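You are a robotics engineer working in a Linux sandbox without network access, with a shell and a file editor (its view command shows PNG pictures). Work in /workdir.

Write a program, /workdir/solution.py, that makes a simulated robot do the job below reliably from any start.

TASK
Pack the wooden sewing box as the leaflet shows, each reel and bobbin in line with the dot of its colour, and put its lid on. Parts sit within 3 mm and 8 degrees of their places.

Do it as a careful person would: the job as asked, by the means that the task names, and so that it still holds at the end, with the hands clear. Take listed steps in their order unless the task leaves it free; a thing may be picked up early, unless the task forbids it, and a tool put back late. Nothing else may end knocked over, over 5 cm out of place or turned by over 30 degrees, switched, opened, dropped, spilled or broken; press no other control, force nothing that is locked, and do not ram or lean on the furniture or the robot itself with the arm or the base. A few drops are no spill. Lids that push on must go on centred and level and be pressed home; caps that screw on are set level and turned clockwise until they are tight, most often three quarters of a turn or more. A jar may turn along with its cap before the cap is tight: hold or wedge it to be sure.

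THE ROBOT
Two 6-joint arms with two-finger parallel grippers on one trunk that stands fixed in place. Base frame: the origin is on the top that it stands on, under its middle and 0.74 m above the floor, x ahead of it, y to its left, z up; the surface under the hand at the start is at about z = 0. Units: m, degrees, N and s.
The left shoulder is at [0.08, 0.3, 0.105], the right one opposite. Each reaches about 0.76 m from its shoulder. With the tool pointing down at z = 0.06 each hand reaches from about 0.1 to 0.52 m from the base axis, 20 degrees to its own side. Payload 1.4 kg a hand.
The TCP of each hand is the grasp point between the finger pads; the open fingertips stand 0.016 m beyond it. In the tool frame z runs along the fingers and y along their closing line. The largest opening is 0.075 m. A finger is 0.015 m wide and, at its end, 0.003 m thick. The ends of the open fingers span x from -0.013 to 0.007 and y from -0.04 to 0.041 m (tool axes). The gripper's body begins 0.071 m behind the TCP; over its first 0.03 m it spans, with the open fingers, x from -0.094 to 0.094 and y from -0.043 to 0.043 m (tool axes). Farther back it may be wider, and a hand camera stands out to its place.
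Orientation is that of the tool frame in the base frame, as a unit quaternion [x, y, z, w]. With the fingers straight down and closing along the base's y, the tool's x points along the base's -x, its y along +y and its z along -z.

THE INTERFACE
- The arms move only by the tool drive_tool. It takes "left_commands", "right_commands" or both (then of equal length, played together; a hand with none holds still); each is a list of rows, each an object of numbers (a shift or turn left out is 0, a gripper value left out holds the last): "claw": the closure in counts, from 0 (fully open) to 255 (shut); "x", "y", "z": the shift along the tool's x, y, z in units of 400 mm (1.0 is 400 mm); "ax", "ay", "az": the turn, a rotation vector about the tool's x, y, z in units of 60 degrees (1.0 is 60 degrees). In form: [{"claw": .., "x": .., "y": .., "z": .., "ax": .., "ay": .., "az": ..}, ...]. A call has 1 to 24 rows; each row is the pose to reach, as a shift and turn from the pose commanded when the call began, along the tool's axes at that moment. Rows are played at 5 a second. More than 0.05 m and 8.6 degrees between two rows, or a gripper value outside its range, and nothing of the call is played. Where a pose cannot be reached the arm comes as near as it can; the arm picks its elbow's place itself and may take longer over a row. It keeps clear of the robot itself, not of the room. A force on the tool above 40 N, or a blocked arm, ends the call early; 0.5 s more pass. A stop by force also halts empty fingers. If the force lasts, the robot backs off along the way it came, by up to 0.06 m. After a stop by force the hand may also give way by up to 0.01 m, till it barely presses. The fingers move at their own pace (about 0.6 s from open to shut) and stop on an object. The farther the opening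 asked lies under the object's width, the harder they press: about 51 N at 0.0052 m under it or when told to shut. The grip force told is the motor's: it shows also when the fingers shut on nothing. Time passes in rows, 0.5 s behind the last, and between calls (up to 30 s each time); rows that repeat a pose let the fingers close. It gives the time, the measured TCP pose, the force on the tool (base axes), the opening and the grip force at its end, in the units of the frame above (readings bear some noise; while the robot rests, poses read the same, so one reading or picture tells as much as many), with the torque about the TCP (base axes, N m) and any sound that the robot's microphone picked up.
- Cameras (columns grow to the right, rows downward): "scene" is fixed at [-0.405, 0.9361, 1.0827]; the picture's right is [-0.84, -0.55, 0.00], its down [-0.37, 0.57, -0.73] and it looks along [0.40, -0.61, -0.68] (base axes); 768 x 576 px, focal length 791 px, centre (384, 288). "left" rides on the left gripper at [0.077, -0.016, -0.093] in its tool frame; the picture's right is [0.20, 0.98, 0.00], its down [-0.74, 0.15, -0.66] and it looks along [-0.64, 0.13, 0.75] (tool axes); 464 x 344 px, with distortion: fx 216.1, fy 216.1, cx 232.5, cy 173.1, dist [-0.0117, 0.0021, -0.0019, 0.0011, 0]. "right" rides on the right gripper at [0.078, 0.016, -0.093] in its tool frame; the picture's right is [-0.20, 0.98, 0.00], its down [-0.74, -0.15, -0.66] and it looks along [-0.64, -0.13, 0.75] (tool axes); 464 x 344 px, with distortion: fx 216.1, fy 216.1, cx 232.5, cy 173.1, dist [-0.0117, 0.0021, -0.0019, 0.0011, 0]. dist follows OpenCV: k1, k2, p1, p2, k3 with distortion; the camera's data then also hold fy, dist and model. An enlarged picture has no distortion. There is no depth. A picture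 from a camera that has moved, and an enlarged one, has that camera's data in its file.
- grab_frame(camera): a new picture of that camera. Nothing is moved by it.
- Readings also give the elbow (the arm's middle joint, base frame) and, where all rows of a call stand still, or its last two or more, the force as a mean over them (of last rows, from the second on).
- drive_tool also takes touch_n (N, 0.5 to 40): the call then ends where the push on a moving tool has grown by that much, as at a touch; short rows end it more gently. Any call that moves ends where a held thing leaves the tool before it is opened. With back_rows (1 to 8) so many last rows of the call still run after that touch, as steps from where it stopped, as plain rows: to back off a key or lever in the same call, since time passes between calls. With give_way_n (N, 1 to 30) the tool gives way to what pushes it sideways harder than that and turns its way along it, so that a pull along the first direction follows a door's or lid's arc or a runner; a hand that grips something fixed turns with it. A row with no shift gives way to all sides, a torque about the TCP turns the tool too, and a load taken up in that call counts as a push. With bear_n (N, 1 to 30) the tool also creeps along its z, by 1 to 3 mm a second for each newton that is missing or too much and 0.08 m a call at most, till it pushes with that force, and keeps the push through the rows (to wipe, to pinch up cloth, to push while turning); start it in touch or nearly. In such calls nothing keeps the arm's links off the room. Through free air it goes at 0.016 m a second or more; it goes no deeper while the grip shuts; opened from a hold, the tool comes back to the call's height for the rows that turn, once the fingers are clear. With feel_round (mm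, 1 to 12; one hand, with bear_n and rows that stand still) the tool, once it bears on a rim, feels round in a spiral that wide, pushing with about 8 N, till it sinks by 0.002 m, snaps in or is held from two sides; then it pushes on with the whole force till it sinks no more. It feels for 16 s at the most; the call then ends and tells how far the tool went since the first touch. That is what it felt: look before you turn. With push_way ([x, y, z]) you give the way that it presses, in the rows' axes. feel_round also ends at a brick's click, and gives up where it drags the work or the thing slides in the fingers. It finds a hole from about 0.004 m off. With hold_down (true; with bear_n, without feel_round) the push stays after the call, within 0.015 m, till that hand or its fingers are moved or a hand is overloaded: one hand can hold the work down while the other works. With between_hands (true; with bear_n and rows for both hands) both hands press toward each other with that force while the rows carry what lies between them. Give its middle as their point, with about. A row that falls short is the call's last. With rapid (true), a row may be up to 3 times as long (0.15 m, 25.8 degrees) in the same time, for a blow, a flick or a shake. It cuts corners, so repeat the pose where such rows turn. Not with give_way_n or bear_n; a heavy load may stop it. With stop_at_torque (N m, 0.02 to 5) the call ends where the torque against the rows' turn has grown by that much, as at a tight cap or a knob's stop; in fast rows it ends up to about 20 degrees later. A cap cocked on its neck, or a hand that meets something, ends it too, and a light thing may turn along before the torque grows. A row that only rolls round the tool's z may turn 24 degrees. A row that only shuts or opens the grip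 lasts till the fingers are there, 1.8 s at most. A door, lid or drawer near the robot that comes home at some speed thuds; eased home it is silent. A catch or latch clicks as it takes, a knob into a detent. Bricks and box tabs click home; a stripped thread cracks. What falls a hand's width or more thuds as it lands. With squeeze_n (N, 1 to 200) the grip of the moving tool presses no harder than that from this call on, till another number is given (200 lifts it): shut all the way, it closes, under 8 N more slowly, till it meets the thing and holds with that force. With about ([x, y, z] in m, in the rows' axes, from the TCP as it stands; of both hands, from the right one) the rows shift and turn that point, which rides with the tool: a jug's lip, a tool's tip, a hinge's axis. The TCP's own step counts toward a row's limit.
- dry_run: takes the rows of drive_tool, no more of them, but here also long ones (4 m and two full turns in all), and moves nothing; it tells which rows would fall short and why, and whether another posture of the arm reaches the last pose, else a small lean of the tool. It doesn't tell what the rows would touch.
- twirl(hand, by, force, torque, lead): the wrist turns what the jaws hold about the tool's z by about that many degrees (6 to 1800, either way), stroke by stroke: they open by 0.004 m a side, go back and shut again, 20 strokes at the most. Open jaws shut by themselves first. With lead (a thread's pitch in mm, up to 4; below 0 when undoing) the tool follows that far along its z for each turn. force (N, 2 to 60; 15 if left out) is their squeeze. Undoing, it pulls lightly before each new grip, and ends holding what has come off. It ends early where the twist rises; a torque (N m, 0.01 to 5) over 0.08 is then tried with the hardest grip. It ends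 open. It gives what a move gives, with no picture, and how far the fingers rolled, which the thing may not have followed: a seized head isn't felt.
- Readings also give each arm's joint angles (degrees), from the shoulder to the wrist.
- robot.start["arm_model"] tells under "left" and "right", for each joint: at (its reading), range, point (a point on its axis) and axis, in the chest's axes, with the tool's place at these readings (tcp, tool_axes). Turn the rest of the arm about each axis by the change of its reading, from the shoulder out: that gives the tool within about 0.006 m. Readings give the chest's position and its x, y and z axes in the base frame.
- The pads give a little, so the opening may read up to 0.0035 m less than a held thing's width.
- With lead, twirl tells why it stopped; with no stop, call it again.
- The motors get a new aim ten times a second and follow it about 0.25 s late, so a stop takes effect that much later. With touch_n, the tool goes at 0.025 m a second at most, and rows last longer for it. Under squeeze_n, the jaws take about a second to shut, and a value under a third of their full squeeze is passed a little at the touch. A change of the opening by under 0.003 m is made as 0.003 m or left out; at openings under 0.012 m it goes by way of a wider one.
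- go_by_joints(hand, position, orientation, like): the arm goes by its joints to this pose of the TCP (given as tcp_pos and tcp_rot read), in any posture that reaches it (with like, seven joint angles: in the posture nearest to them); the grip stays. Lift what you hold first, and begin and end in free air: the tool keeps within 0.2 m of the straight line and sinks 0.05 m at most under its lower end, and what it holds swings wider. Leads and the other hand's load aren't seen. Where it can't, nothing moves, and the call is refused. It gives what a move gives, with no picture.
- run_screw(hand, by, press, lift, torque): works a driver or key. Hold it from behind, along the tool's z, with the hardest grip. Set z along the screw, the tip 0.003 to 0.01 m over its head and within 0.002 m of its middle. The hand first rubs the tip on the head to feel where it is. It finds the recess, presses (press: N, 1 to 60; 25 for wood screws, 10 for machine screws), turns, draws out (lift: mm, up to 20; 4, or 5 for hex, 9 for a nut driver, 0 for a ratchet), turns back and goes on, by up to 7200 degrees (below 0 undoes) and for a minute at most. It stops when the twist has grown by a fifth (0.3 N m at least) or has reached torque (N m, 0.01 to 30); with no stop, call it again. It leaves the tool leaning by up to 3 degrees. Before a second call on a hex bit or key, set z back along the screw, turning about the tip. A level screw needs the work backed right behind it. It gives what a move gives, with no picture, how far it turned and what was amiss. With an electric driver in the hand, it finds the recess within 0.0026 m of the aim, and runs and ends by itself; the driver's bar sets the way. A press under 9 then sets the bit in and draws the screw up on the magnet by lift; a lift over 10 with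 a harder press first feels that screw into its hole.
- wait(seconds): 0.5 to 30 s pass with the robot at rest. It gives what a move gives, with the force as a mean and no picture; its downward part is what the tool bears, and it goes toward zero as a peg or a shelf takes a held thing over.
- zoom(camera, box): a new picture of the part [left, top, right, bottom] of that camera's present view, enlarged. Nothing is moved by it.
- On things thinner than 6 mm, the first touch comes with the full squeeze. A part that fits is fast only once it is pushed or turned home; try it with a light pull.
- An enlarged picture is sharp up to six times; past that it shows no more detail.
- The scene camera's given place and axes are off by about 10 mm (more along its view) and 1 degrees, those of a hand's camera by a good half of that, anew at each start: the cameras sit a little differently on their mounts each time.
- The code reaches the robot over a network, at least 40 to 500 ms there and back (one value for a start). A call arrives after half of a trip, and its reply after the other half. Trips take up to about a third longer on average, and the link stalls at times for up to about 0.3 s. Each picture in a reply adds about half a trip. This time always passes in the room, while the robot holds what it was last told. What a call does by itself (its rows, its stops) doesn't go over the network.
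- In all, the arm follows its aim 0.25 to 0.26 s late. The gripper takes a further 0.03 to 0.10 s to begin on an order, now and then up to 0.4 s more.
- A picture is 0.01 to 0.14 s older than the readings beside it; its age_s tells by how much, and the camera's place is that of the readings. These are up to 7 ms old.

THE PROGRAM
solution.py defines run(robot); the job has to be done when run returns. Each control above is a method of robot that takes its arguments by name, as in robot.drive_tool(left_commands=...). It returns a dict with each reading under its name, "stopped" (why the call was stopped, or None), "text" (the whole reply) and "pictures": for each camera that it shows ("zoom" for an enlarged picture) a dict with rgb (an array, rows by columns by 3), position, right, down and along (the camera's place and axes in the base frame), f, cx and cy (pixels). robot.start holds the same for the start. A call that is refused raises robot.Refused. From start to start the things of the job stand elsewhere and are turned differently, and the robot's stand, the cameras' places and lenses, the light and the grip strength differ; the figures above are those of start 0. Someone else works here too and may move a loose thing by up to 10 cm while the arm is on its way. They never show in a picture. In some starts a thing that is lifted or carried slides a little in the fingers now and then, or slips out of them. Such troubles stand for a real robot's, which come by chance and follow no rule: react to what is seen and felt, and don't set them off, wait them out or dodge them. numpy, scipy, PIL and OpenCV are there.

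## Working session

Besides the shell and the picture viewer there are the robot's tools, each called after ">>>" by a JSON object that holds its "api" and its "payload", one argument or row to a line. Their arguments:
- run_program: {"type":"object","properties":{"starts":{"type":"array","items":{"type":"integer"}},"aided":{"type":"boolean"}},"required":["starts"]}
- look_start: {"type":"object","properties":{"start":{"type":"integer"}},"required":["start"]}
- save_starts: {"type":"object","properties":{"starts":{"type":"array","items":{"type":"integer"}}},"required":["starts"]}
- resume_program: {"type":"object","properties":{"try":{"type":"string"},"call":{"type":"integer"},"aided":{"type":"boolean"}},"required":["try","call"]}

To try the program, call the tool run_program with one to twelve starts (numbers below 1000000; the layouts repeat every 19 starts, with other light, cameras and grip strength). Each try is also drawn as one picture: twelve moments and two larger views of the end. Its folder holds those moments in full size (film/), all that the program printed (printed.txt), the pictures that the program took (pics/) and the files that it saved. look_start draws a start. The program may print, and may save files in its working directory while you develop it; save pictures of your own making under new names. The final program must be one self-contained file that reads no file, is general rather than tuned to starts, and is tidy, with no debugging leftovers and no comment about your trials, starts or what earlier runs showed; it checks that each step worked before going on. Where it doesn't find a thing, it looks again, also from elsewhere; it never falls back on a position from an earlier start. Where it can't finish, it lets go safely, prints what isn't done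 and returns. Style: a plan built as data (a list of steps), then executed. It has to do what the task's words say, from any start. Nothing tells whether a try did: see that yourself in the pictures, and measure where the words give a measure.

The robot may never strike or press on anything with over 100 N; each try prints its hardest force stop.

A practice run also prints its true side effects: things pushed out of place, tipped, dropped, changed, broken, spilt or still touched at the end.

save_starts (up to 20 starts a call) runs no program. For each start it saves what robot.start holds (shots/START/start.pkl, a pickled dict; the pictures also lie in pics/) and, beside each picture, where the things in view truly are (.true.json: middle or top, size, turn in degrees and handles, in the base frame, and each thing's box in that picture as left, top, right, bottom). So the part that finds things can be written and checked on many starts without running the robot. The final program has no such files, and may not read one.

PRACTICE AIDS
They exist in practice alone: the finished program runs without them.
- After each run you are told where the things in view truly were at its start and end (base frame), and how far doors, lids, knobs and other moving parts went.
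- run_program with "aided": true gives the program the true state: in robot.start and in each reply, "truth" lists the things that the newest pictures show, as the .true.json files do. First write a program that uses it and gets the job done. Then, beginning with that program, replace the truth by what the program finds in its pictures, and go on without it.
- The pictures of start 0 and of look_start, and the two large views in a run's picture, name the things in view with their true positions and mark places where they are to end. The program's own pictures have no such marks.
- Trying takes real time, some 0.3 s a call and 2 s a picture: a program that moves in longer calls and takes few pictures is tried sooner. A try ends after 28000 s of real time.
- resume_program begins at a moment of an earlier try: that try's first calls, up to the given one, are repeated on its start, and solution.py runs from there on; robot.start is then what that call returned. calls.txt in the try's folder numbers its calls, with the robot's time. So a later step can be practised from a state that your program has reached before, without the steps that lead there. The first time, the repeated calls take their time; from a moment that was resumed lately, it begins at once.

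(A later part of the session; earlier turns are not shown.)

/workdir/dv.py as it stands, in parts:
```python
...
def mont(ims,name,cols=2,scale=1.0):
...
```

```bash
cd /workdir; md5sum solution.py solution_044.py; ls runs | tail -15; cat pm.py; wc -l solution.py
```

```text
d78b51e9fc99261c49554a3d6a1da7e8  solution.py
d78b51e9fc99261c49554a3d6a1da7e8  solution_044.py
043_start3030
043_start3031
043_start3033
043_start3034
043_start3049
044_start5001
044_start5002
044_start5003
044_start5004
044_start5005
044_start5006
044_start5007
044_start5008
044_start5009
044_start5010
"""pm.py RUN FIRST COUNT [cols]: montage of the program's own pictures from picture number FIRST on"""
from dv import *
import glob,os
run,first,n=sys.argv[1],int(sys.argv[2]),int(sys.argv[3]);cols=int(sys.argv[4]) if len(sys.argv)>4 else 3
fs=sorted(glob.glob(f'runs/{run}/pics/*.png'),key=lambda f:int(os.path.basename(f).split('_')[0]))
calls=[int(l.split()[0]) for l in open(f'runs/{run}/calls.txt') if l.split()[-1] in('zoom','grab_frame')]
fs=fs[len(fs)-len(calls):];ims=[]
for c,f in [(c,f) for c,f in zip(calls,fs) if c>=first][:n]:
    im=np.array(Image.open(f).convert('RGB').resize((464,348)));cv2.putText(im,f'{c} {os.path.basename(f)}',(2,12),0,0.45,(255,0,255),1);ims.append(im)
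mont(ims,'a',cols)
2332 solution.py
```

```bash
cd /workdir; d=$(ls -d runs/044_start5001* | head -1); echo $d; cat $d/printed.txt | head -60; tail -110 $d/calls.txt | cut -c1-150; ls $d/pics | tail -60
```

```text
runs/044_start5001
put the reels on their pegs: the box is not seen where it was
The sewing box is packed and its lid is on.
586 959.9 s zoom
587 963.3 s drive_tool
588 965.4 s drive_tool
589 967.6 s drive_tool
590 969.8 s drive_tool
591 970.0 s grab_frame
592 970.5 s zoom
593 971.0 s zoom
594 973.4 s drive_tool
595 975.0 s drive_tool
596 976.3 s drive_tool
597 978.5 s drive_tool
598 981.1 s drive_tool
599 984.0 s drive_tool
600 985.8 s drive_tool
601 987.2 s drive_tool
602 988.8 s drive_tool
603 990.4 s drive_tool
604 991.9 s drive_tool
605 993.5 s drive_tool
606 994.9 s drive_tool
607 996.0 s drive_tool
608 997.2 s drive_tool
609 999.4 s drive_tool
610 1000.8 s drive_tool
611 1001.1 s grab_frame
612 1001.5 s zoom
613 1002.6 s dry_run
614 1006.7 s drive_tool
615 1010.5 s drive_tool
616 1011.2 s dry_run
617 1013.8 s drive_tool
618 1014.1 s grab_frame
619 1014.5 s zoom
620 1015.1 s zoom
621 1015.6 s zoom
622 1016.2 s zoom
623 1016.8 s zoom
624 1017.4 s zoom
625 1017.8 s zoom
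626 1018.3 s zoom
627 1018.8 s zoom
628 1019.3 s zoom
629 1019.7 s zoom
630 1020.2 s zoom
631 1020.6 s zoom
632 1021.2 s zoom
633 1021.7 s zoom
634 1022.2 s zoom
635 1023.1 s dry_run
636 1025.9 s drive_tool
637 1026.2 s grab_frame
638 1026.7 s zoom
639 1027.3 s zoom
640 1027.7 s zoom
641 1028.2 s zoom
642 1028.8 s zoom
643 1029.4 s zoom
644 1029.8 s zoom
645 1030.3 s zoom
646 1030.8 s zoom
647 1031.3 s zoom
648 1031.7 s zoom
649 1032.2 s zoom
650 1032.7 s zoom
651 1033.1 s zoom
652 1033.6 s zoom
653 1034.0 s zoom
654 1035.0 s dry_run
655 1038.1 s drive_tool
656 1038.3 s grab_frame
657 1038.7 s zoom
658 1040.0 s dry_run
659 1043.5 s drive_tool
660 1045.7 s drive_tool
661 1046.0 s grab_frame
662 1046.4 s zoom
663 1049.0 s drive_tool
664 1050.6 s drive_tool
665 1052.0 s drive_tool
666 1053.1 s drive_tool
667 1054.5 s drive_tool
668 1054.7 s zoom
669 1056.2 s dry_run
670 1059.7 s drive_tool
671 1063.4 s drive_tool
672 1065.6 s drive_tool
673 1065.8 s zoom
674 1068.3 s drive_tool
675 1068.6 s zoom
676 1071.1 s drive_tool
677 1073.3 s drive_tool
678 1074.9 s drive_tool
679 1078.0 s drive_tool
680 1079.2 s drive_tool
681 1081.2 s drive_tool
682 1082.3 s drive_tool
683 1084.7 s drive_tool
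684 1086.1 s drive_tool
685 1087.2 s drive_tool
686 1088.4 s drive_tool
687 1090.0 s drive_tool
688 1091.4 s drive_tool
689 1091.6 s grab_frame
690 1092.1 s zoom
691 1092.9 s dry_run
692 1096.5 s drive_tool
693 1096.7 s zoom
694 1097.7 s dry_run
695 1099.8 s drive_tool
687_zoom.json
687_zoom.png
688_zoom.json
688_zoom.png
689_zoom.json
689_zoom.png
692_left.json
692_left.png
693_zoom.json
693_zoom.png
694_zoom.json
694_zoom.png
695_zoom.json
695_zoom.png
696_zoom.json
696_zoom.png
697_zoom.json
697_zoom.png
698_zoom.json
698_zoom.png
699_zoom.json
699_zoom.png
700_zoom.json
700_zoom.png
701_zoom.json
701_zoom.png
702_zoom.json
702_zoom.png
703_zoom.json
703_zoom.png
704_zoom.json
704_zoom.png
705_zoom.json
705_zoom.png
706_zoom.json
706_zoom.png
708_zoom.json
708_zoom.png
709_zoom.json
709_zoom.png
712_left.json
712_left.png
713_zoom.json
713_zoom.png
717_left.json
717_left.png
718_zoom.json
718_zoom.png
724_zoom.json
724_zoom.png
729_zoom.json
729_zoom.png
731_zoom.json
731_zoom.png
746_left.json
746_left.png
747_zoom.json
747_zoom.png
750_zoom.json
750_zoom.png
```

```bash
cd /workdir; export OMP_NUM_THREADS=1; cat > prelid.py <<'EOF'
"""prelid.py RUN...: the last full hand picture before the lid goes on"""
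from dv import *
import glob,os
ims=[]
for run in sys.argv[2:]:
    fs=sorted(glob.glob(f'runs/{run}/pics/*.png'),key=lambda f:int(os.path.basename(f).split('_')[0]))
    idx=[i for i,f in enumerate(fs) if 'zoom' not in f and all('zoom' in g for g in fs[i+1:i+15]) and len(fs[i+1:i+15])==14]
    print(run,[os.path.basename(fs[i]) for i in idx])
    for i in idx[-2:]:
        im=np.array(Image.open(fs[i]).convert('RGB').resize((696,516),Image.LANCZOS))
        cv2.putText(im,f'{run} {os.path.basename(fs[i])}',(2,14),0,0.5,(255,0,255),1);ims.append(im)
mont(ims,sys.argv[1],2)
EOF
python prelid.py a 044_start5001 044_start5002 044_start5003
```

```text
044_start5001 ['673_left.png', '692_left.png']
044_start5002 ['726_left.png', '745_left.png']
044_start5003 ['802_right.png', '821_right.png']
```

View /workdir/v/a.png

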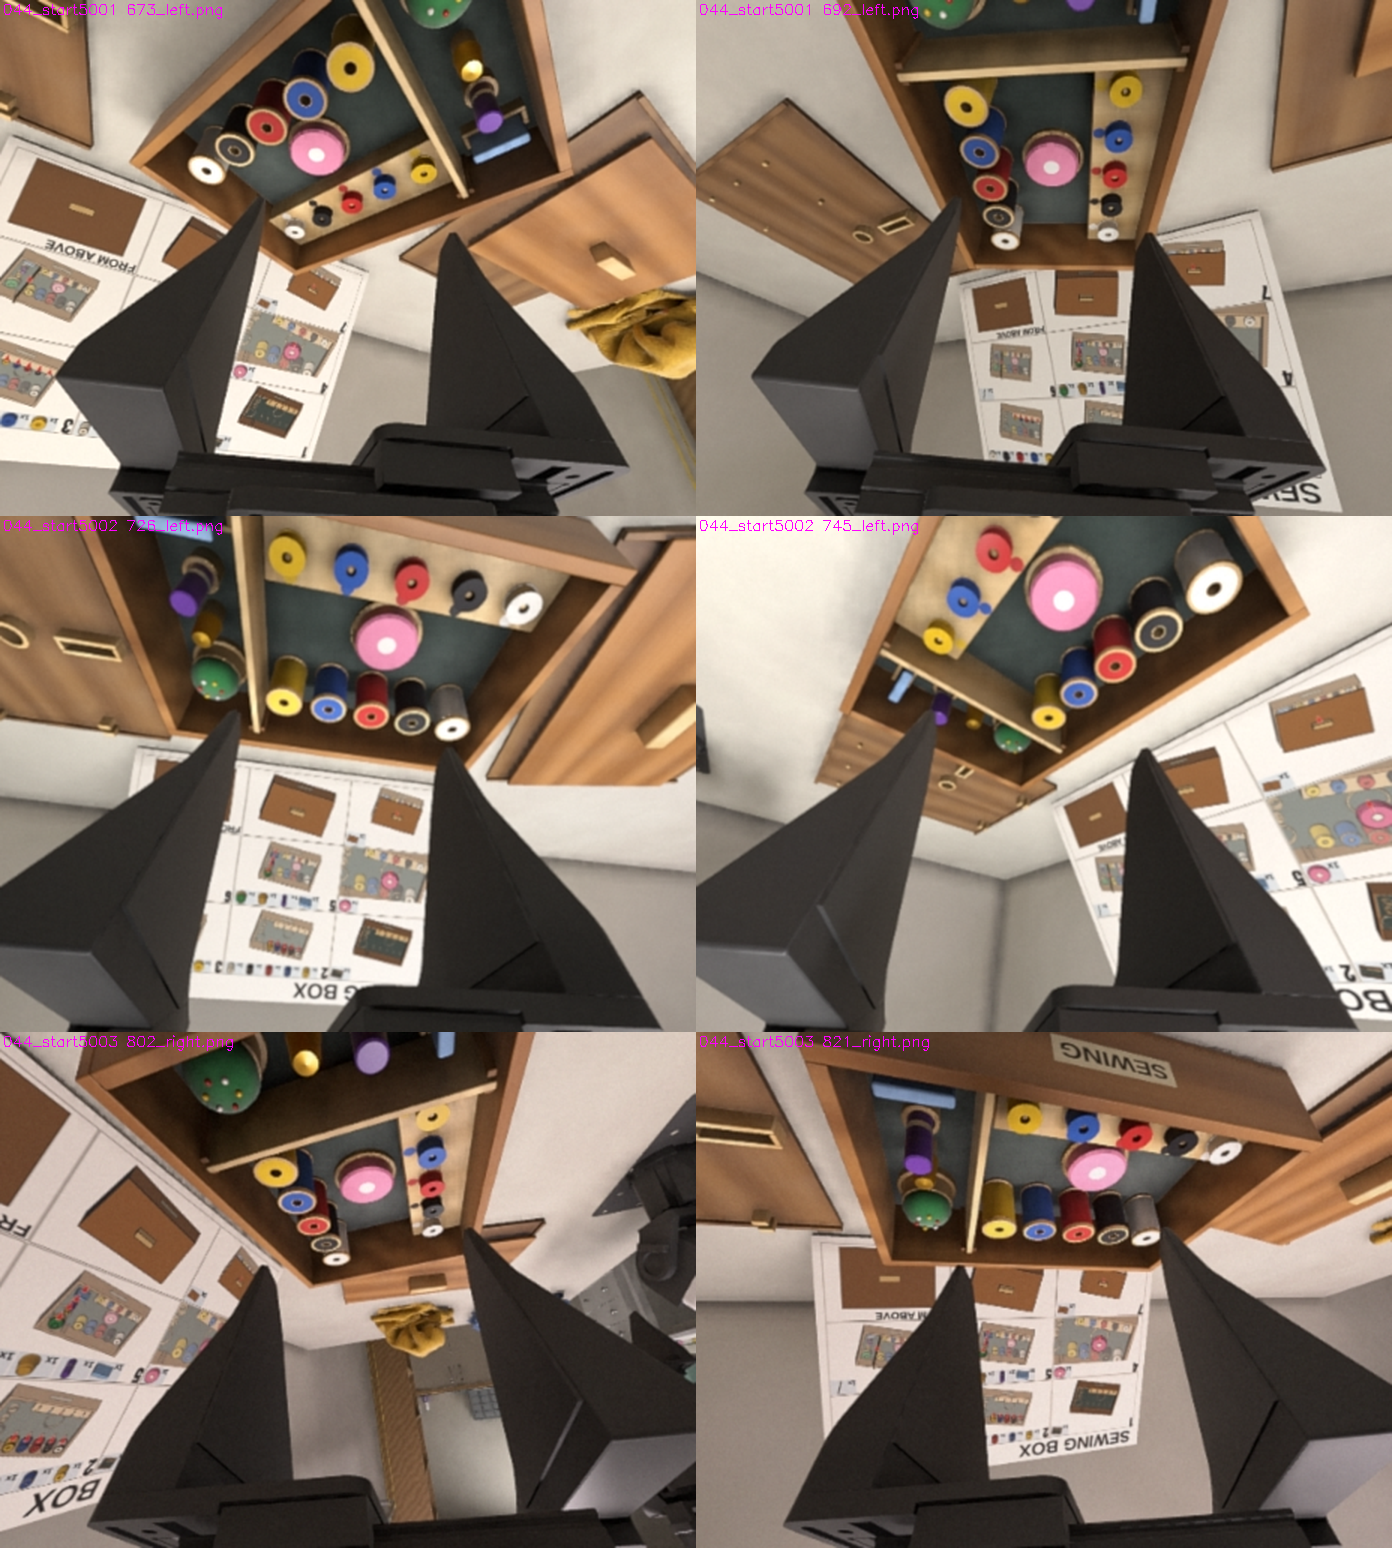

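```bash
cd /workdir; export OMP_NUM_THREADS=1; python prelid.py a 044_start5004 044_start5005 044_start5006 ; python prelid.py b 044_start5007 044_start5008 044_start5009 044_start5010
```

```text
044_start5004 ['673_right.png', '693_right.png']
044_start5005 ['785_left.png', '806_left.png']
044_start5006 ['792_left.png', '811_left.png']
044_start5007 ['875_left.png', '896_left.png']
044_start5008 ['709_left.png', '730_left.png']
044_start5009 ['649_right.png', '668_right.png']
044_start5010 ['824_right.png', '843_right.png']
```

View /workdir/v/a.png

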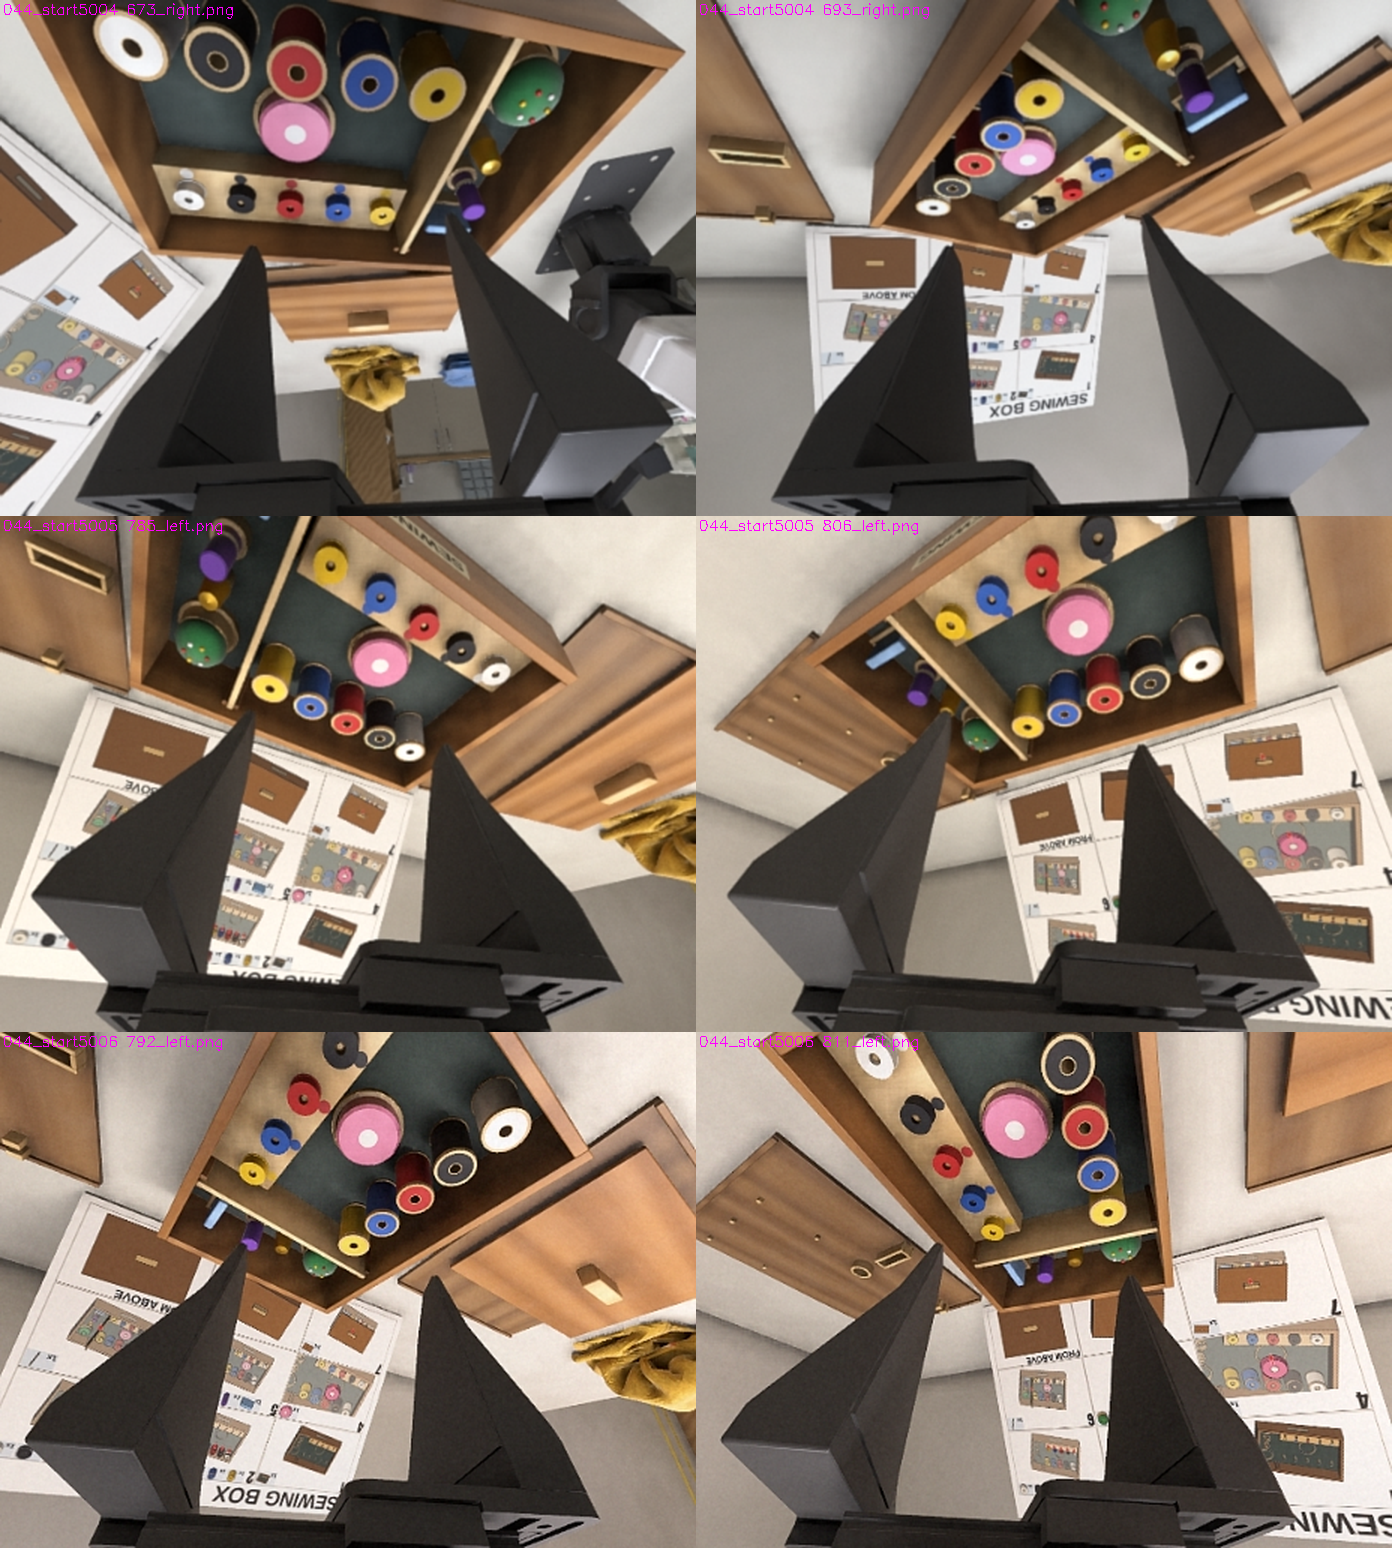

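View /workdir/v/b.png

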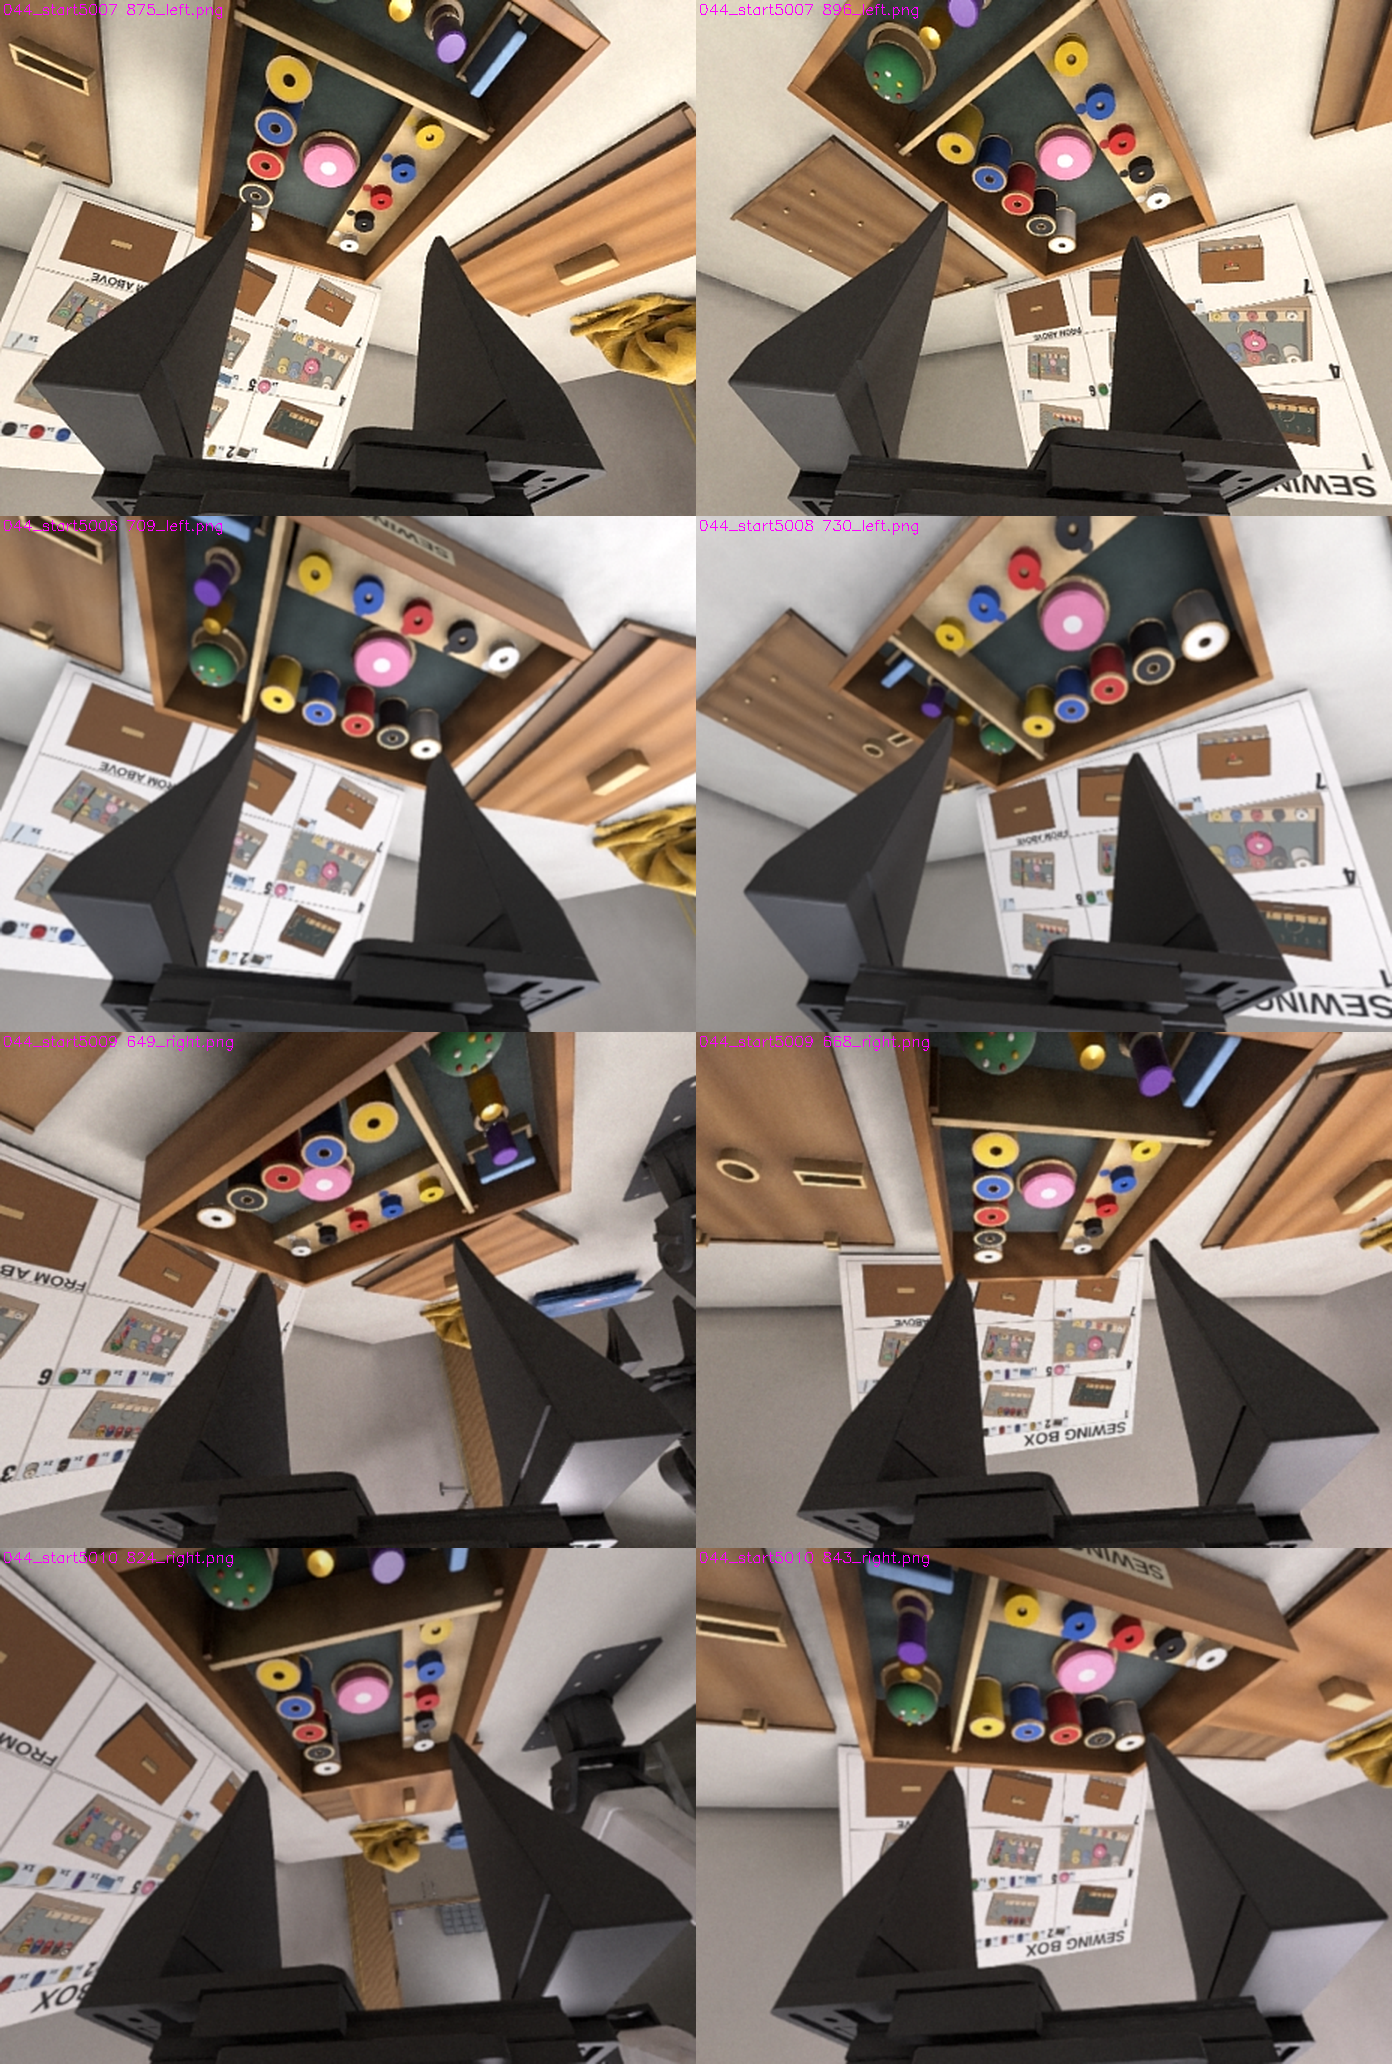

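>>> {"api": "run_program", "payload": {
  "starts": [5011,5012,5013,5014,5015,5016,5017,5018,5019,5020]
}}

```text
start 5011: the program ran to its end; ended at 1087 s after 718 calls; force stops 0; side effects: none; picture: runs/045_start5011/film.png
truly, at the start (base frame, m): wooden sewing box middle [0.319, 0.226, 0.034], turned 13.0 degrees; cotton reel middle [0.385, -0.092, 0.028], turned 167.0 degrees; plastic bobbin middle [0.21, -0.085, 0.006], turned 134.0 degrees; cotton reel middle [0.331, -0.042, 0.028], turned 140.0 degrees; plastic bobbin middle [0.32, -0.191, 0.01], turned -70.0 degrees; cotton reel middle [0.432, 0.091, 0.015], turned -7.0 degrees; plastic bobbin middle [0.148, 0.004, 0.006], turned 4.0 degrees; cotton reel middle [0.435, -0.034, 0.028], turned -90.0 degrees; plastic bobbin middle [0.178, 0.056, 0.006], turned -177.0 degrees; cotton reel middle [0.37, -0.175, 0.028], turned 146.0 degrees; plastic bobbin middle [0.478, 0.061, 0.01], turned -104.0 degrees; pink tape measure middle [0.29, 0.025, 0.015], turned -90.0 degrees; green pincushion middle [0.315, -0.096, 0.026], turned -90.0 degrees; brass thimble middle [0.393, -0.024, 0.017], turned 139.0 degrees; purple needle tube middle [0.519, -0.091, 0.026], turned -43.0 degrees; blue marking chalk middle [0.375, 0.028, 0.026], turned -90.0 degrees
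truly, at the end (base frame, m): wooden sewing box middle [0.321, 0.221, 0.034], turned 14.0 degrees; sewing box lid middle [0.321, 0.222, 0.08], turned 14.0 degrees; parts board middle [0.348, 0.515, 0.005], turned -95.0 degrees; parts board middle [0.364, -0.065, 0.01], turned -90.0 degrees
The sewing box is packed and its lid is on.

start 5012: the program ran to its end; ended at 1206 s after 687 calls; force stops 0; side effects: none; picture: runs/045_start5012/film.png
truly, at the start (base frame, m): wooden sewing box middle [0.365, 0.245, 0.034], turned -90.0 degrees; cotton reel middle [0.445, -0.028, 0.028], turned 149.0 degrees; plastic bobbin middle [0.071, -0.157, 0.006], turned -88.0 degrees; cotton reel middle [0.375, -0.158, 0.028], turned -90.0 degrees; plastic bobbin middle [0.315, -0.034, 0.012], turned -90.0 degrees; cotton reel middle [0.435, 0.028, 0.028], turned -90.0 degrees; plastic bobbin middle [0.127, -0.138, 0.006], turned -80.0 degrees; cotton reel middle [0.482, -0.201, 0.025], turned -171.0 degrees; plastic bobbin middle [0.121, -0.061, 0.006], turned -43.0 degrees; cotton reel middle [0.426, -0.141, 0.028], turned 29.0 degrees; plastic bobbin middle [0.315, -0.158, 0.012], turned -90.0 degrees; pink tape measure middle [0.154, 0.062, 0.009], turned 152.0 degrees; green pincushion middle [0.347, -0.091, 0.026], turned 109.0 degrees; brass thimble middle [0.428, -0.085, 0.017], turned 178.0 degrees; purple needle tube middle [0.303, 0.067, 0.026], turned 132.0 degrees; blue marking chalk middle [0.375, 0.028, 0.026], turned -90.0 degrees
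truly, at the end (base frame, m): wooden sewing box middle [0.364, 0.244, 0.034], turned -90.0 degrees; sewing box lid middle [0.365, 0.244, 0.08], turned -90.0 degrees; parts board middle [0.326, 0.558, 0.005], turned -107.0 degrees; parts board middle [0.365, -0.065, 0.01], turned -90.0 degrees
The sewing box is packed and its lid is on.

start 5013: the program ran to its end; ended at 1324 s after 762 calls; force stops 0; side effects: none; picture: runs/045_start5013/film.png
truly, at the start (base frame, m): wooden sewing box middle [0.383, 0.14, 0.034], turned -88.0 degrees; cotton reel middle [0.435, -0.196, 0.028], turned -90.0 degrees; plastic bobbin middle [0.111, -0.11, 0.006], turned -138.0 degrees; cotton reel middle [0.353, -0.302, 0.025], turned -174.0 degrees; plastic bobbin middle [0.338, -0.127, 0.012], turned -25.0 degrees; cotton reel middle [0.435, -0.072, 0.028], turned -90.0 degrees; plastic bobbin middle [0.286, -0.133, 0.012], turned -53.0 degrees; cotton reel middle [0.435, -0.134, 0.028], turned -90.0 degrees; plastic bobbin middle [0.106, -0.051, 0.006], turned 23.0 degrees; cotton reel middle [0.47, -0.321, 0.015], turned -172.0 degrees; plastic bobbin middle [0.306, -0.278, 0.012], turned 1.0 degrees; pink tape measure middle [0.18, -0.049, 0.009], turned 170.0 degrees; green pincushion middle [0.315, -0.196, 0.026], turned -90.0 degrees; brass thimble middle [0.346, -0.257, 0.017], turned 115.0 degrees; purple needle tube middle [0.415, -0.033, 0.026], turned -154.0 degrees; blue marking chalk middle [0.375, -0.072, 0.026], turned -90.0 degrees
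truly, at the end (base frame, m): wooden sewing box middle [0.382, 0.14, 0.034], turned -88.0 degrees; sewing box lid middle [0.382, 0.139, 0.08], turned -88.0 degrees; parts board middle [0.358, 0.453, 0.005], turned -92.0 degrees; parts board middle [0.365, -0.165, 0.01], turned -90.0 degrees; yellow t-shirt middle [0.362, 0.741, 0.032], its own corners (two of the hem, then the upper outer ends) [[0.441, 0.745, 0.001], [0.369, 0.737, 0.001], [0.313, 0.839, 0.001], [0.417, 0.664, 0.001]], the middle of its top edge [0.278, 0.764, 0.005], 20% lying open
The sewing box is packed and its lid is on.

start 5014: the program ran to its end; ended at 1072 s after 732 calls; force stops 0; side effects: none; picture: runs/045_start5014/film.png
truly, at the start (base frame, m): wooden sewing box middle [0.315, 0.142, 0.034], turned -91.0 degrees; cotton reel middle [0.385, -0.196, 0.028], turned -90.0 degrees; plastic bobbin middle [0.127, -0.045, 0.006], turned 91.0 degrees; cotton reel middle [0.325, -0.258, 0.028], turned -90.0 degrees; plastic bobbin middle [0.423, -0.047, 0.012], turned -34.0 degrees; cotton reel middle [0.374, -0.024, 0.026], turned -16.0 degrees; plastic bobbin middle [0.106, -0.171, 0.006], turned 157.0 degrees; cotton reel middle [0.332, -0.215, 0.028], turned 177.0 degrees; plastic bobbin middle [0.232, -0.047, 0.012], turned -37.0 degrees; cotton reel middle [0.38, -0.241, 0.028], turned -10.0 degrees; plastic bobbin middle [0.252, -0.11, 0.012], turned -88.0 degrees; pink tape measure middle [0.029, -0.122, 0.009], turned -118.0 degrees; green pincushion middle [0.265, -0.196, 0.026], turned -90.0 degrees; brass thimble middle [0.433, -0.303, 0.008], turned -173.0 degrees; purple needle tube middle [0.372, -0.147, 0.032], turned -167.0 degrees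; blue marking chalk middle [0.325, -0.072, 0.026], turned -90.0 degrees
truly, at the end (base frame, m): wooden sewing box middle [0.314, 0.141, 0.034], turned -91.0 degrees; sewing box lid middle [0.315, 0.141, 0.08], turned -91.0 degrees; parts board middle [0.286, 0.448, 0.005], turned -84.0 degrees; parts board middle [0.314, -0.165, 0.01], turned -90.0 degrees; yellow t-shirt middle [0.312, 0.741, 0.032], its own corners (two of the hem, then the upper outer ends) [[0.391, 0.745, 0.001], [0.319, 0.737, 0.001], [0.263, 0.839, 0.001], [0.367, 0.664, 0.001]], the middle of its top edge [0.228, 0.764, 0.005], 20% lying open; folded blue t-shirt middle [0.055, 0.86, 0.031], turned -89.0 degrees; folded blue t-shirt middle [0.065, 0.864, 0.01], turned -91.0 degrees
The sewing box is packed and its lid is on.

start 5015: the program ran to its end; ended at 1096 s after 760 calls; force stops 0; side effects: none; picture: runs/045_start5015/film.png
truly, at the start (base frame, m): wooden sewing box middle [0.393, 0.13, 0.034], turned -87.0 degrees; cotton reel middle [0.435, -0.196, 0.028], turned -90.0 degrees; cotton reel middle [0.376, -0.186, 0.028], turned -75.0 degrees; plastic bobbin middle [0.315, -0.134, 0.012], turned -90.0 degrees; cotton reel middle [0.449, -0.055, 0.028], turned -125.0 degrees; plastic bobbin middle [0.257, -0.162, 0.012], turned -92.0 degrees; cotton reel middle [0.435, -0.134, 0.028], turned -90.0 degrees; plastic bobbin middle [0.041, -0.09, 0.006], turned -102.0 degrees; cotton reel middle [0.433, -0.303, 0.025], turned -145.0 degrees; plastic bobbin middle [0.315, -0.258, 0.012], turned -90.0 degrees; pink tape measure middle [0.29, -0.075, 0.015], turned -90.0 degrees; green pincushion middle [0.315, -0.196, 0.026], turned -90.0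 degrees; brass thimble middle [0.49, -0.298, 0.011], turned 49.0 degrees; purple needle tube middle [0.375, -0.134, 0.032], turned -90.0 degrees; blue marking chalk middle [0.375, -0.072, 0.026], turned -90.0 degrees; wooden divider middle [0.487, -0.165, 0.031], turned 0.0 degrees
truly, at the end (base frame, m): wooden sewing box middle [0.389, 0.127, 0.034], turned -86.0 degrees; sewing box lid middle [0.39, 0.128, 0.08], turned -86.0 degrees; parts board middle [0.334, 0.473, 0.005], turned -70.0 degrees; parts board middle [0.364, -0.162, 0.01], turned -90.0 degrees; yellow t-shirt middle [0.362, 0.741, 0.032], its own corners (two of the hem, then the upper outer ends) [[0.441, 0.745, 0.001], [0.369, 0.737, 0.001], [0.313, 0.839, 0.001], [0.417, 0.664, 0.001]], the middle of its top edge [0.278, 0.764, 0.005], 20% lying open; folded blue t-shirt middle [0.105, 0.86, 0.031], turned -89.0 degrees; folded blue t-shirt middle [0.115, 0.864, 0.01], turned -91.0 degrees
put the reels on their pegs: the right arm was stopped: stopped in row 6 (right hand): the held thing left the tool; the commanded pose is now the measured one
The sewing box is packed and its lid is on.

start 5016: the program ran to its end; ended at 1259 s after 791 calls; force stops 0; side effects: none; picture: runs/045_start5016/film.png
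truly, at the start (base frame, m): wooden sewing box middle [0.365, 0.13, 0.034], turned -90.0 degrees; cotton reel middle [0.512, -0.3, 0.022], turned -55.0 degrees; plastic bobbin middle [0.106, -0.069, 0.006], turned 118.0 degrees; cotton reel middle [0.375, -0.258, 0.028], turned -90.0 degrees; plastic bobbin middle [0.381, -0.162, 0.012], turned 155.0 degrees; cotton reel middle [0.415, -0.055, 0.028], turned 77.0 degrees; plastic bobbin middle [0.266, -0.224, 0.012], turned -117.0 degrees; cotton reel middle [0.414, -0.109, 0.028], turned 5.0 degrees; plastic bobbin middle [0.045, -0.155, 0.006], turned -145.0 degrees; cotton reel middle [0.435, -0.258, 0.028], turned -90.0 degrees; plastic bobbin middle [0.315, -0.258, 0.012], turned -90.0 degrees; pink tape measure middle [0.275, -0.077, 0.015], turned 57.0 degrees; green pincushion middle [0.315, -0.196, 0.026], turned -90.0 degrees; brass thimble middle [0.335, -0.035, 0.011], turned -16.0 degrees; purple needle tube middle [0.393, -0.208, 0.032], turned 159.0 degrees; blue marking chalk middle [0.375, -0.072, 0.026], turned -90.0 degrees
truly, at the end (base frame, m): wooden sewing box middle [0.365, 0.13, 0.034], turned -90.0 degrees; sewing box lid middle [0.365, 0.129, 0.08], turned 90.0 degrees; parts board middle [0.338, 0.44, 0.005], turned -93.0 degrees; parts board middle [0.365, -0.165, 0.01], turned -90.0 degrees; yellow t-shirt middle [0.362, 0.741, 0.032], its own corners (two of the hem, then the upper outer ends) [[0.441, 0.745, 0.001], [0.369, 0.737, 0.001], [0.313, 0.839, 0.001], [0.417, 0.664, 0.001]], the middle of its top edge [0.278, 0.764, 0.005], 20% lying open; folded blue t-shirt middle [0.105, 0.86, 0.031], turned -89.0 degrees
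put the bobbins on their pins: the fingers missed the black bobbin
The sewing box is packed and its lid is on.

start 5017: the program ran to its end; ended at 1220 s after 753 calls; force stops 0; side effects: none; picture: runs/045_start5017/film.png
truly, at the start (base frame, m): wooden sewing box middle [0.314, 0.195, 0.034], turned -166.0 degrees; cotton reel middle [0.435, -0.096, 0.028], turned -90.0 degrees; plastic bobbin middle [0.246, -0.169, 0.012], turned 125.0 degrees; cotton reel middle [0.388, -0.109, 0.028], turned 11.0 degrees; plastic bobbin middle [0.424, 0.009, 0.012], turned 125.0 degrees; cotton reel middle [0.487, -0.224, 0.015], turned -180.0 degrees; plastic bobbin middle [0.189, -0.157, 0.006], turned 98.0 degrees; cotton reel middle [0.435, -0.034, 0.028], turned -90.0 degrees; plastic bobbin middle [0.151, 0.01, 0.006], turned -131.0 degrees; cotton reel middle [0.435, -0.158, 0.028], turned -90.0 degrees; plastic bobbin middle [0.315, -0.158, 0.012], turned -90.0 degrees; pink tape measure middle [0.283, 0.005, 0.015], turned -4.0 degrees; green pincushion middle [0.329, -0.111, 0.026], turned 77.0 degrees; brass thimble middle [0.396, -0.066, 0.017], turned 108.0 degrees; purple needle tube middle [0.379, -0.218, 0.008], turned -1.0 degrees; blue marking chalk middle [0.375, 0.028, 0.026], turned -90.0 degrees
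truly, at the end (base frame, m): wooden sewing box middle [0.315, 0.196, 0.034], turned -167.0 degrees; sewing box lid middle [0.315, 0.196, 0.08], turned -167.0 degrees; parts board middle [0.344, 0.57, 0.005], turned -85.0 degrees; parts board middle [0.365, -0.065, 0.01], turned -90.0 degrees
The sewing box is packed and its lid is on.

start 5018: the program ran to its end; ended at 1321 s after 886 calls; force stops 0; side effects: none; picture: runs/045_start5018/film.png
truly, at the start (base frame, m): wooden sewing box middle [0.369, 0.227, 0.034], turned 92.0 degrees; cotton reel middle [0.435, -0.096, 0.028], turned -90.0 degrees; plastic bobbin middle [0.281, -0.19, 0.01], turned 84.0 degrees; cotton reel middle [0.375, -0.158, 0.028], turned -90.0 degrees; plastic bobbin middle [0.413, 0.023, 0.012], turned 104.0 degrees; cotton reel middle [0.307, 0.007, 0.028], turned -77.0 degrees; plastic bobbin middle [0.194, 0.064, 0.006], turned 98.0 degrees; cotton reel middle [0.435, -0.034, 0.028], turned -90.0 degrees; plastic bobbin middle [0.245, 0.042, 0.012], turned -120.0 degrees; cotton reel middle [0.371, -0.077, 0.028], turned 51.0 degrees; plastic bobbin middle [0.315, -0.158, 0.012], turned -90.0 degrees; pink tape measure middle [0.141, 0.049, 0.009], turned -94.0 degrees; green pincushion middle [0.315, -0.096, 0.026], turned -90.0 degrees; brass thimble middle [0.46, -0.2, 0.011], turned 24.0 degrees; purple needle tube middle [0.436, -0.16, 0.032], turned -32.0 degrees; blue marking chalk middle [0.375, 0.028, 0.026], turned -90.0 degrees
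truly, at the end (base frame, m): wooden sewing box middle [0.377, 0.227, 0.034], turned 93.0 degrees; sewing box lid middle [0.377, 0.226, 0.08], turned 93.0 degrees; parts board middle [0.33, 0.549, 0.005], turned -97.0 degrees; parts board middle [0.366, -0.064, 0.01], turned -90.0 degrees
put the bobbins on their pins: the white bobbin is not seen where it was
put in the pincushion, the thimble and the chalk: the right arm was stopped: stopped in row 16 (right hand): the held thing left the tool; the commanded pose is now the measured one
The sewing box is packed and its lid is on.

start 5019: the program ran to its end; ended at 1143 s after 744 calls; force stops 0; side effects: none; picture: runs/045_start5019/film.png
truly, at the start (base frame, m): wooden sewing box middle [0.392, 0.233, 0.034], turned -89.0 degrees; cotton reel middle [0.522, -0.092, 0.022], turned 2.0 degrees; plastic bobbin middle [0.3, -0.195, 0.006], turned 71.0 degrees; cotton reel middle [0.349, -0.156, 0.028], turned -169.0 degrees; plastic bobbin middle [0.323, 0.024, 0.012], turned 91.0 degrees; cotton reel middle [0.435, 0.028, 0.028], turned -90.0 degrees; plastic bobbin middle [0.081, -0.132, 0.006], turned -105.0 degrees; cotton reel middle [0.435, -0.034, 0.028], turned -90.0 degrees; plastic bobbin middle [0.187, 0.032, 0.006], turned -115.0 degrees; cotton reel middle [0.39, -0.094, 0.028], turned 174.0 degrees; plastic bobbin middle [0.338, -0.044, 0.012], turned -122.0 degrees; pink tape measure middle [0.124, -0.021, 0.009], turned -153.0 degrees; green pincushion middle [0.315, -0.096, 0.026], turned -90.0 degrees; brass thimble middle [0.418, 0.066, 0.011], turned -17.0 degrees; purple needle tube middle [0.451, -0.096, 0.032], turned 14.0 degrees; blue marking chalk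 middle [0.375, 0.028, 0.026], turned -90.0 degrees
truly, at the end (base frame, m): wooden sewing box middle [0.39, 0.233, 0.034], turned -89.0 degrees; sewing box lid middle [0.391, 0.232, 0.08], turned -89.0 degrees; parts board middle [0.318, 0.557, 0.005], turned -95.0 degrees; parts board middle [0.37, -0.064, 0.01], turned -90.0 degrees
put the reels on their pegs: the yellow reel is not seen where it was
put the bobbins on their pins: the left arm fell short
The sewing box is packed and its lid is on.

start 5020: the program ran to its end; ended at 1208 s after 765 calls; force stops 0; side effects: none; picture: runs/045_start5020/film.png
truly, at the start (base frame, m): wooden sewing box middle [0.303, 0.236, 0.034], turned 157.0 degrees; cotton reel middle [0.435, -0.096, 0.028], turned -90.0 degrees; plastic bobbin middle [0.257, -0.014, 0.012], turned -123.0 degrees; cotton reel middle [0.374, -0.184, 0.028], turned -135.0 degrees; plastic bobbin middle [0.315, -0.034, 0.012], turned -90.0 degrees; cotton reel middle [0.385, -0.064, 0.028], turned 148.0 degrees; plastic bobbin middle [0.13, 0.016, 0.006], turned -82.0 degrees; cotton reel middle [0.309, -0.174, 0.028], turned 120.0 degrees; plastic bobbin middle [0.138, -0.035, 0.006], turned 156.0 degrees; cotton reel middle [0.435, -0.158, 0.028], turned -90.0 degrees; plastic bobbin middle [0.313, 0.02, 0.012], turned -22.0 degrees; pink tape measure middle [0.056, -0.091, 0.009], turned -8.0 degrees; green pincushion middle [0.315, -0.096, 0.026], turned -90.0 degrees; brass thimble middle [0.508, -0.209, 0.008], turned -1.0 degrees; purple needle tube middle [0.389, -0.129, 0.032], turned 165.0 degrees; blue marking chalk middle [0.375, 0.028, 0.026], turned -90.0 degrees
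truly, at the end (base frame, m): wooden sewing box middle [0.307, 0.244, 0.034], turned 157.0 degrees; sewing box lid middle [0.308, 0.243, 0.08], turned 157.0 degrees; parts board middle [0.34, 0.54, 0.005], turned -92.0 degrees; parts board middle [0.364, -0.065, 0.01], turned -90.0 degrees
The sewing box is packed and its lid is on.
```

```bash
cd /workdir; export OMP_NUM_THREADS=1; python prelid.py a 045_start5011 045_start5012 045_start5013 ; python prelid.py b 045_start5014 045_start5015 045_start5016;  python prelid.py c 045_start5017 045_start5018 045_start5019 045_start5020
```

```text
045_start5011 ['696_left.png', '715_left.png']
045_start5012 ['667_left.png', '686_left.png']
045_start5013 ['741_right.png', '760_right.png']
045_start5014 ['706_right.png', '726_right.png']
045_start5015 ['730_right.png', '749_right.png']
045_start5016 ['763_right.png', '782_right.png']
045_start5017 ['730_left.png', '751_left.png']
045_start5018 ['870_left.png', '889_left.png']
045_start5019 ['725_left.png', '747_left.png']
045_start5020 ['749_left.png', '768_left.png']
```

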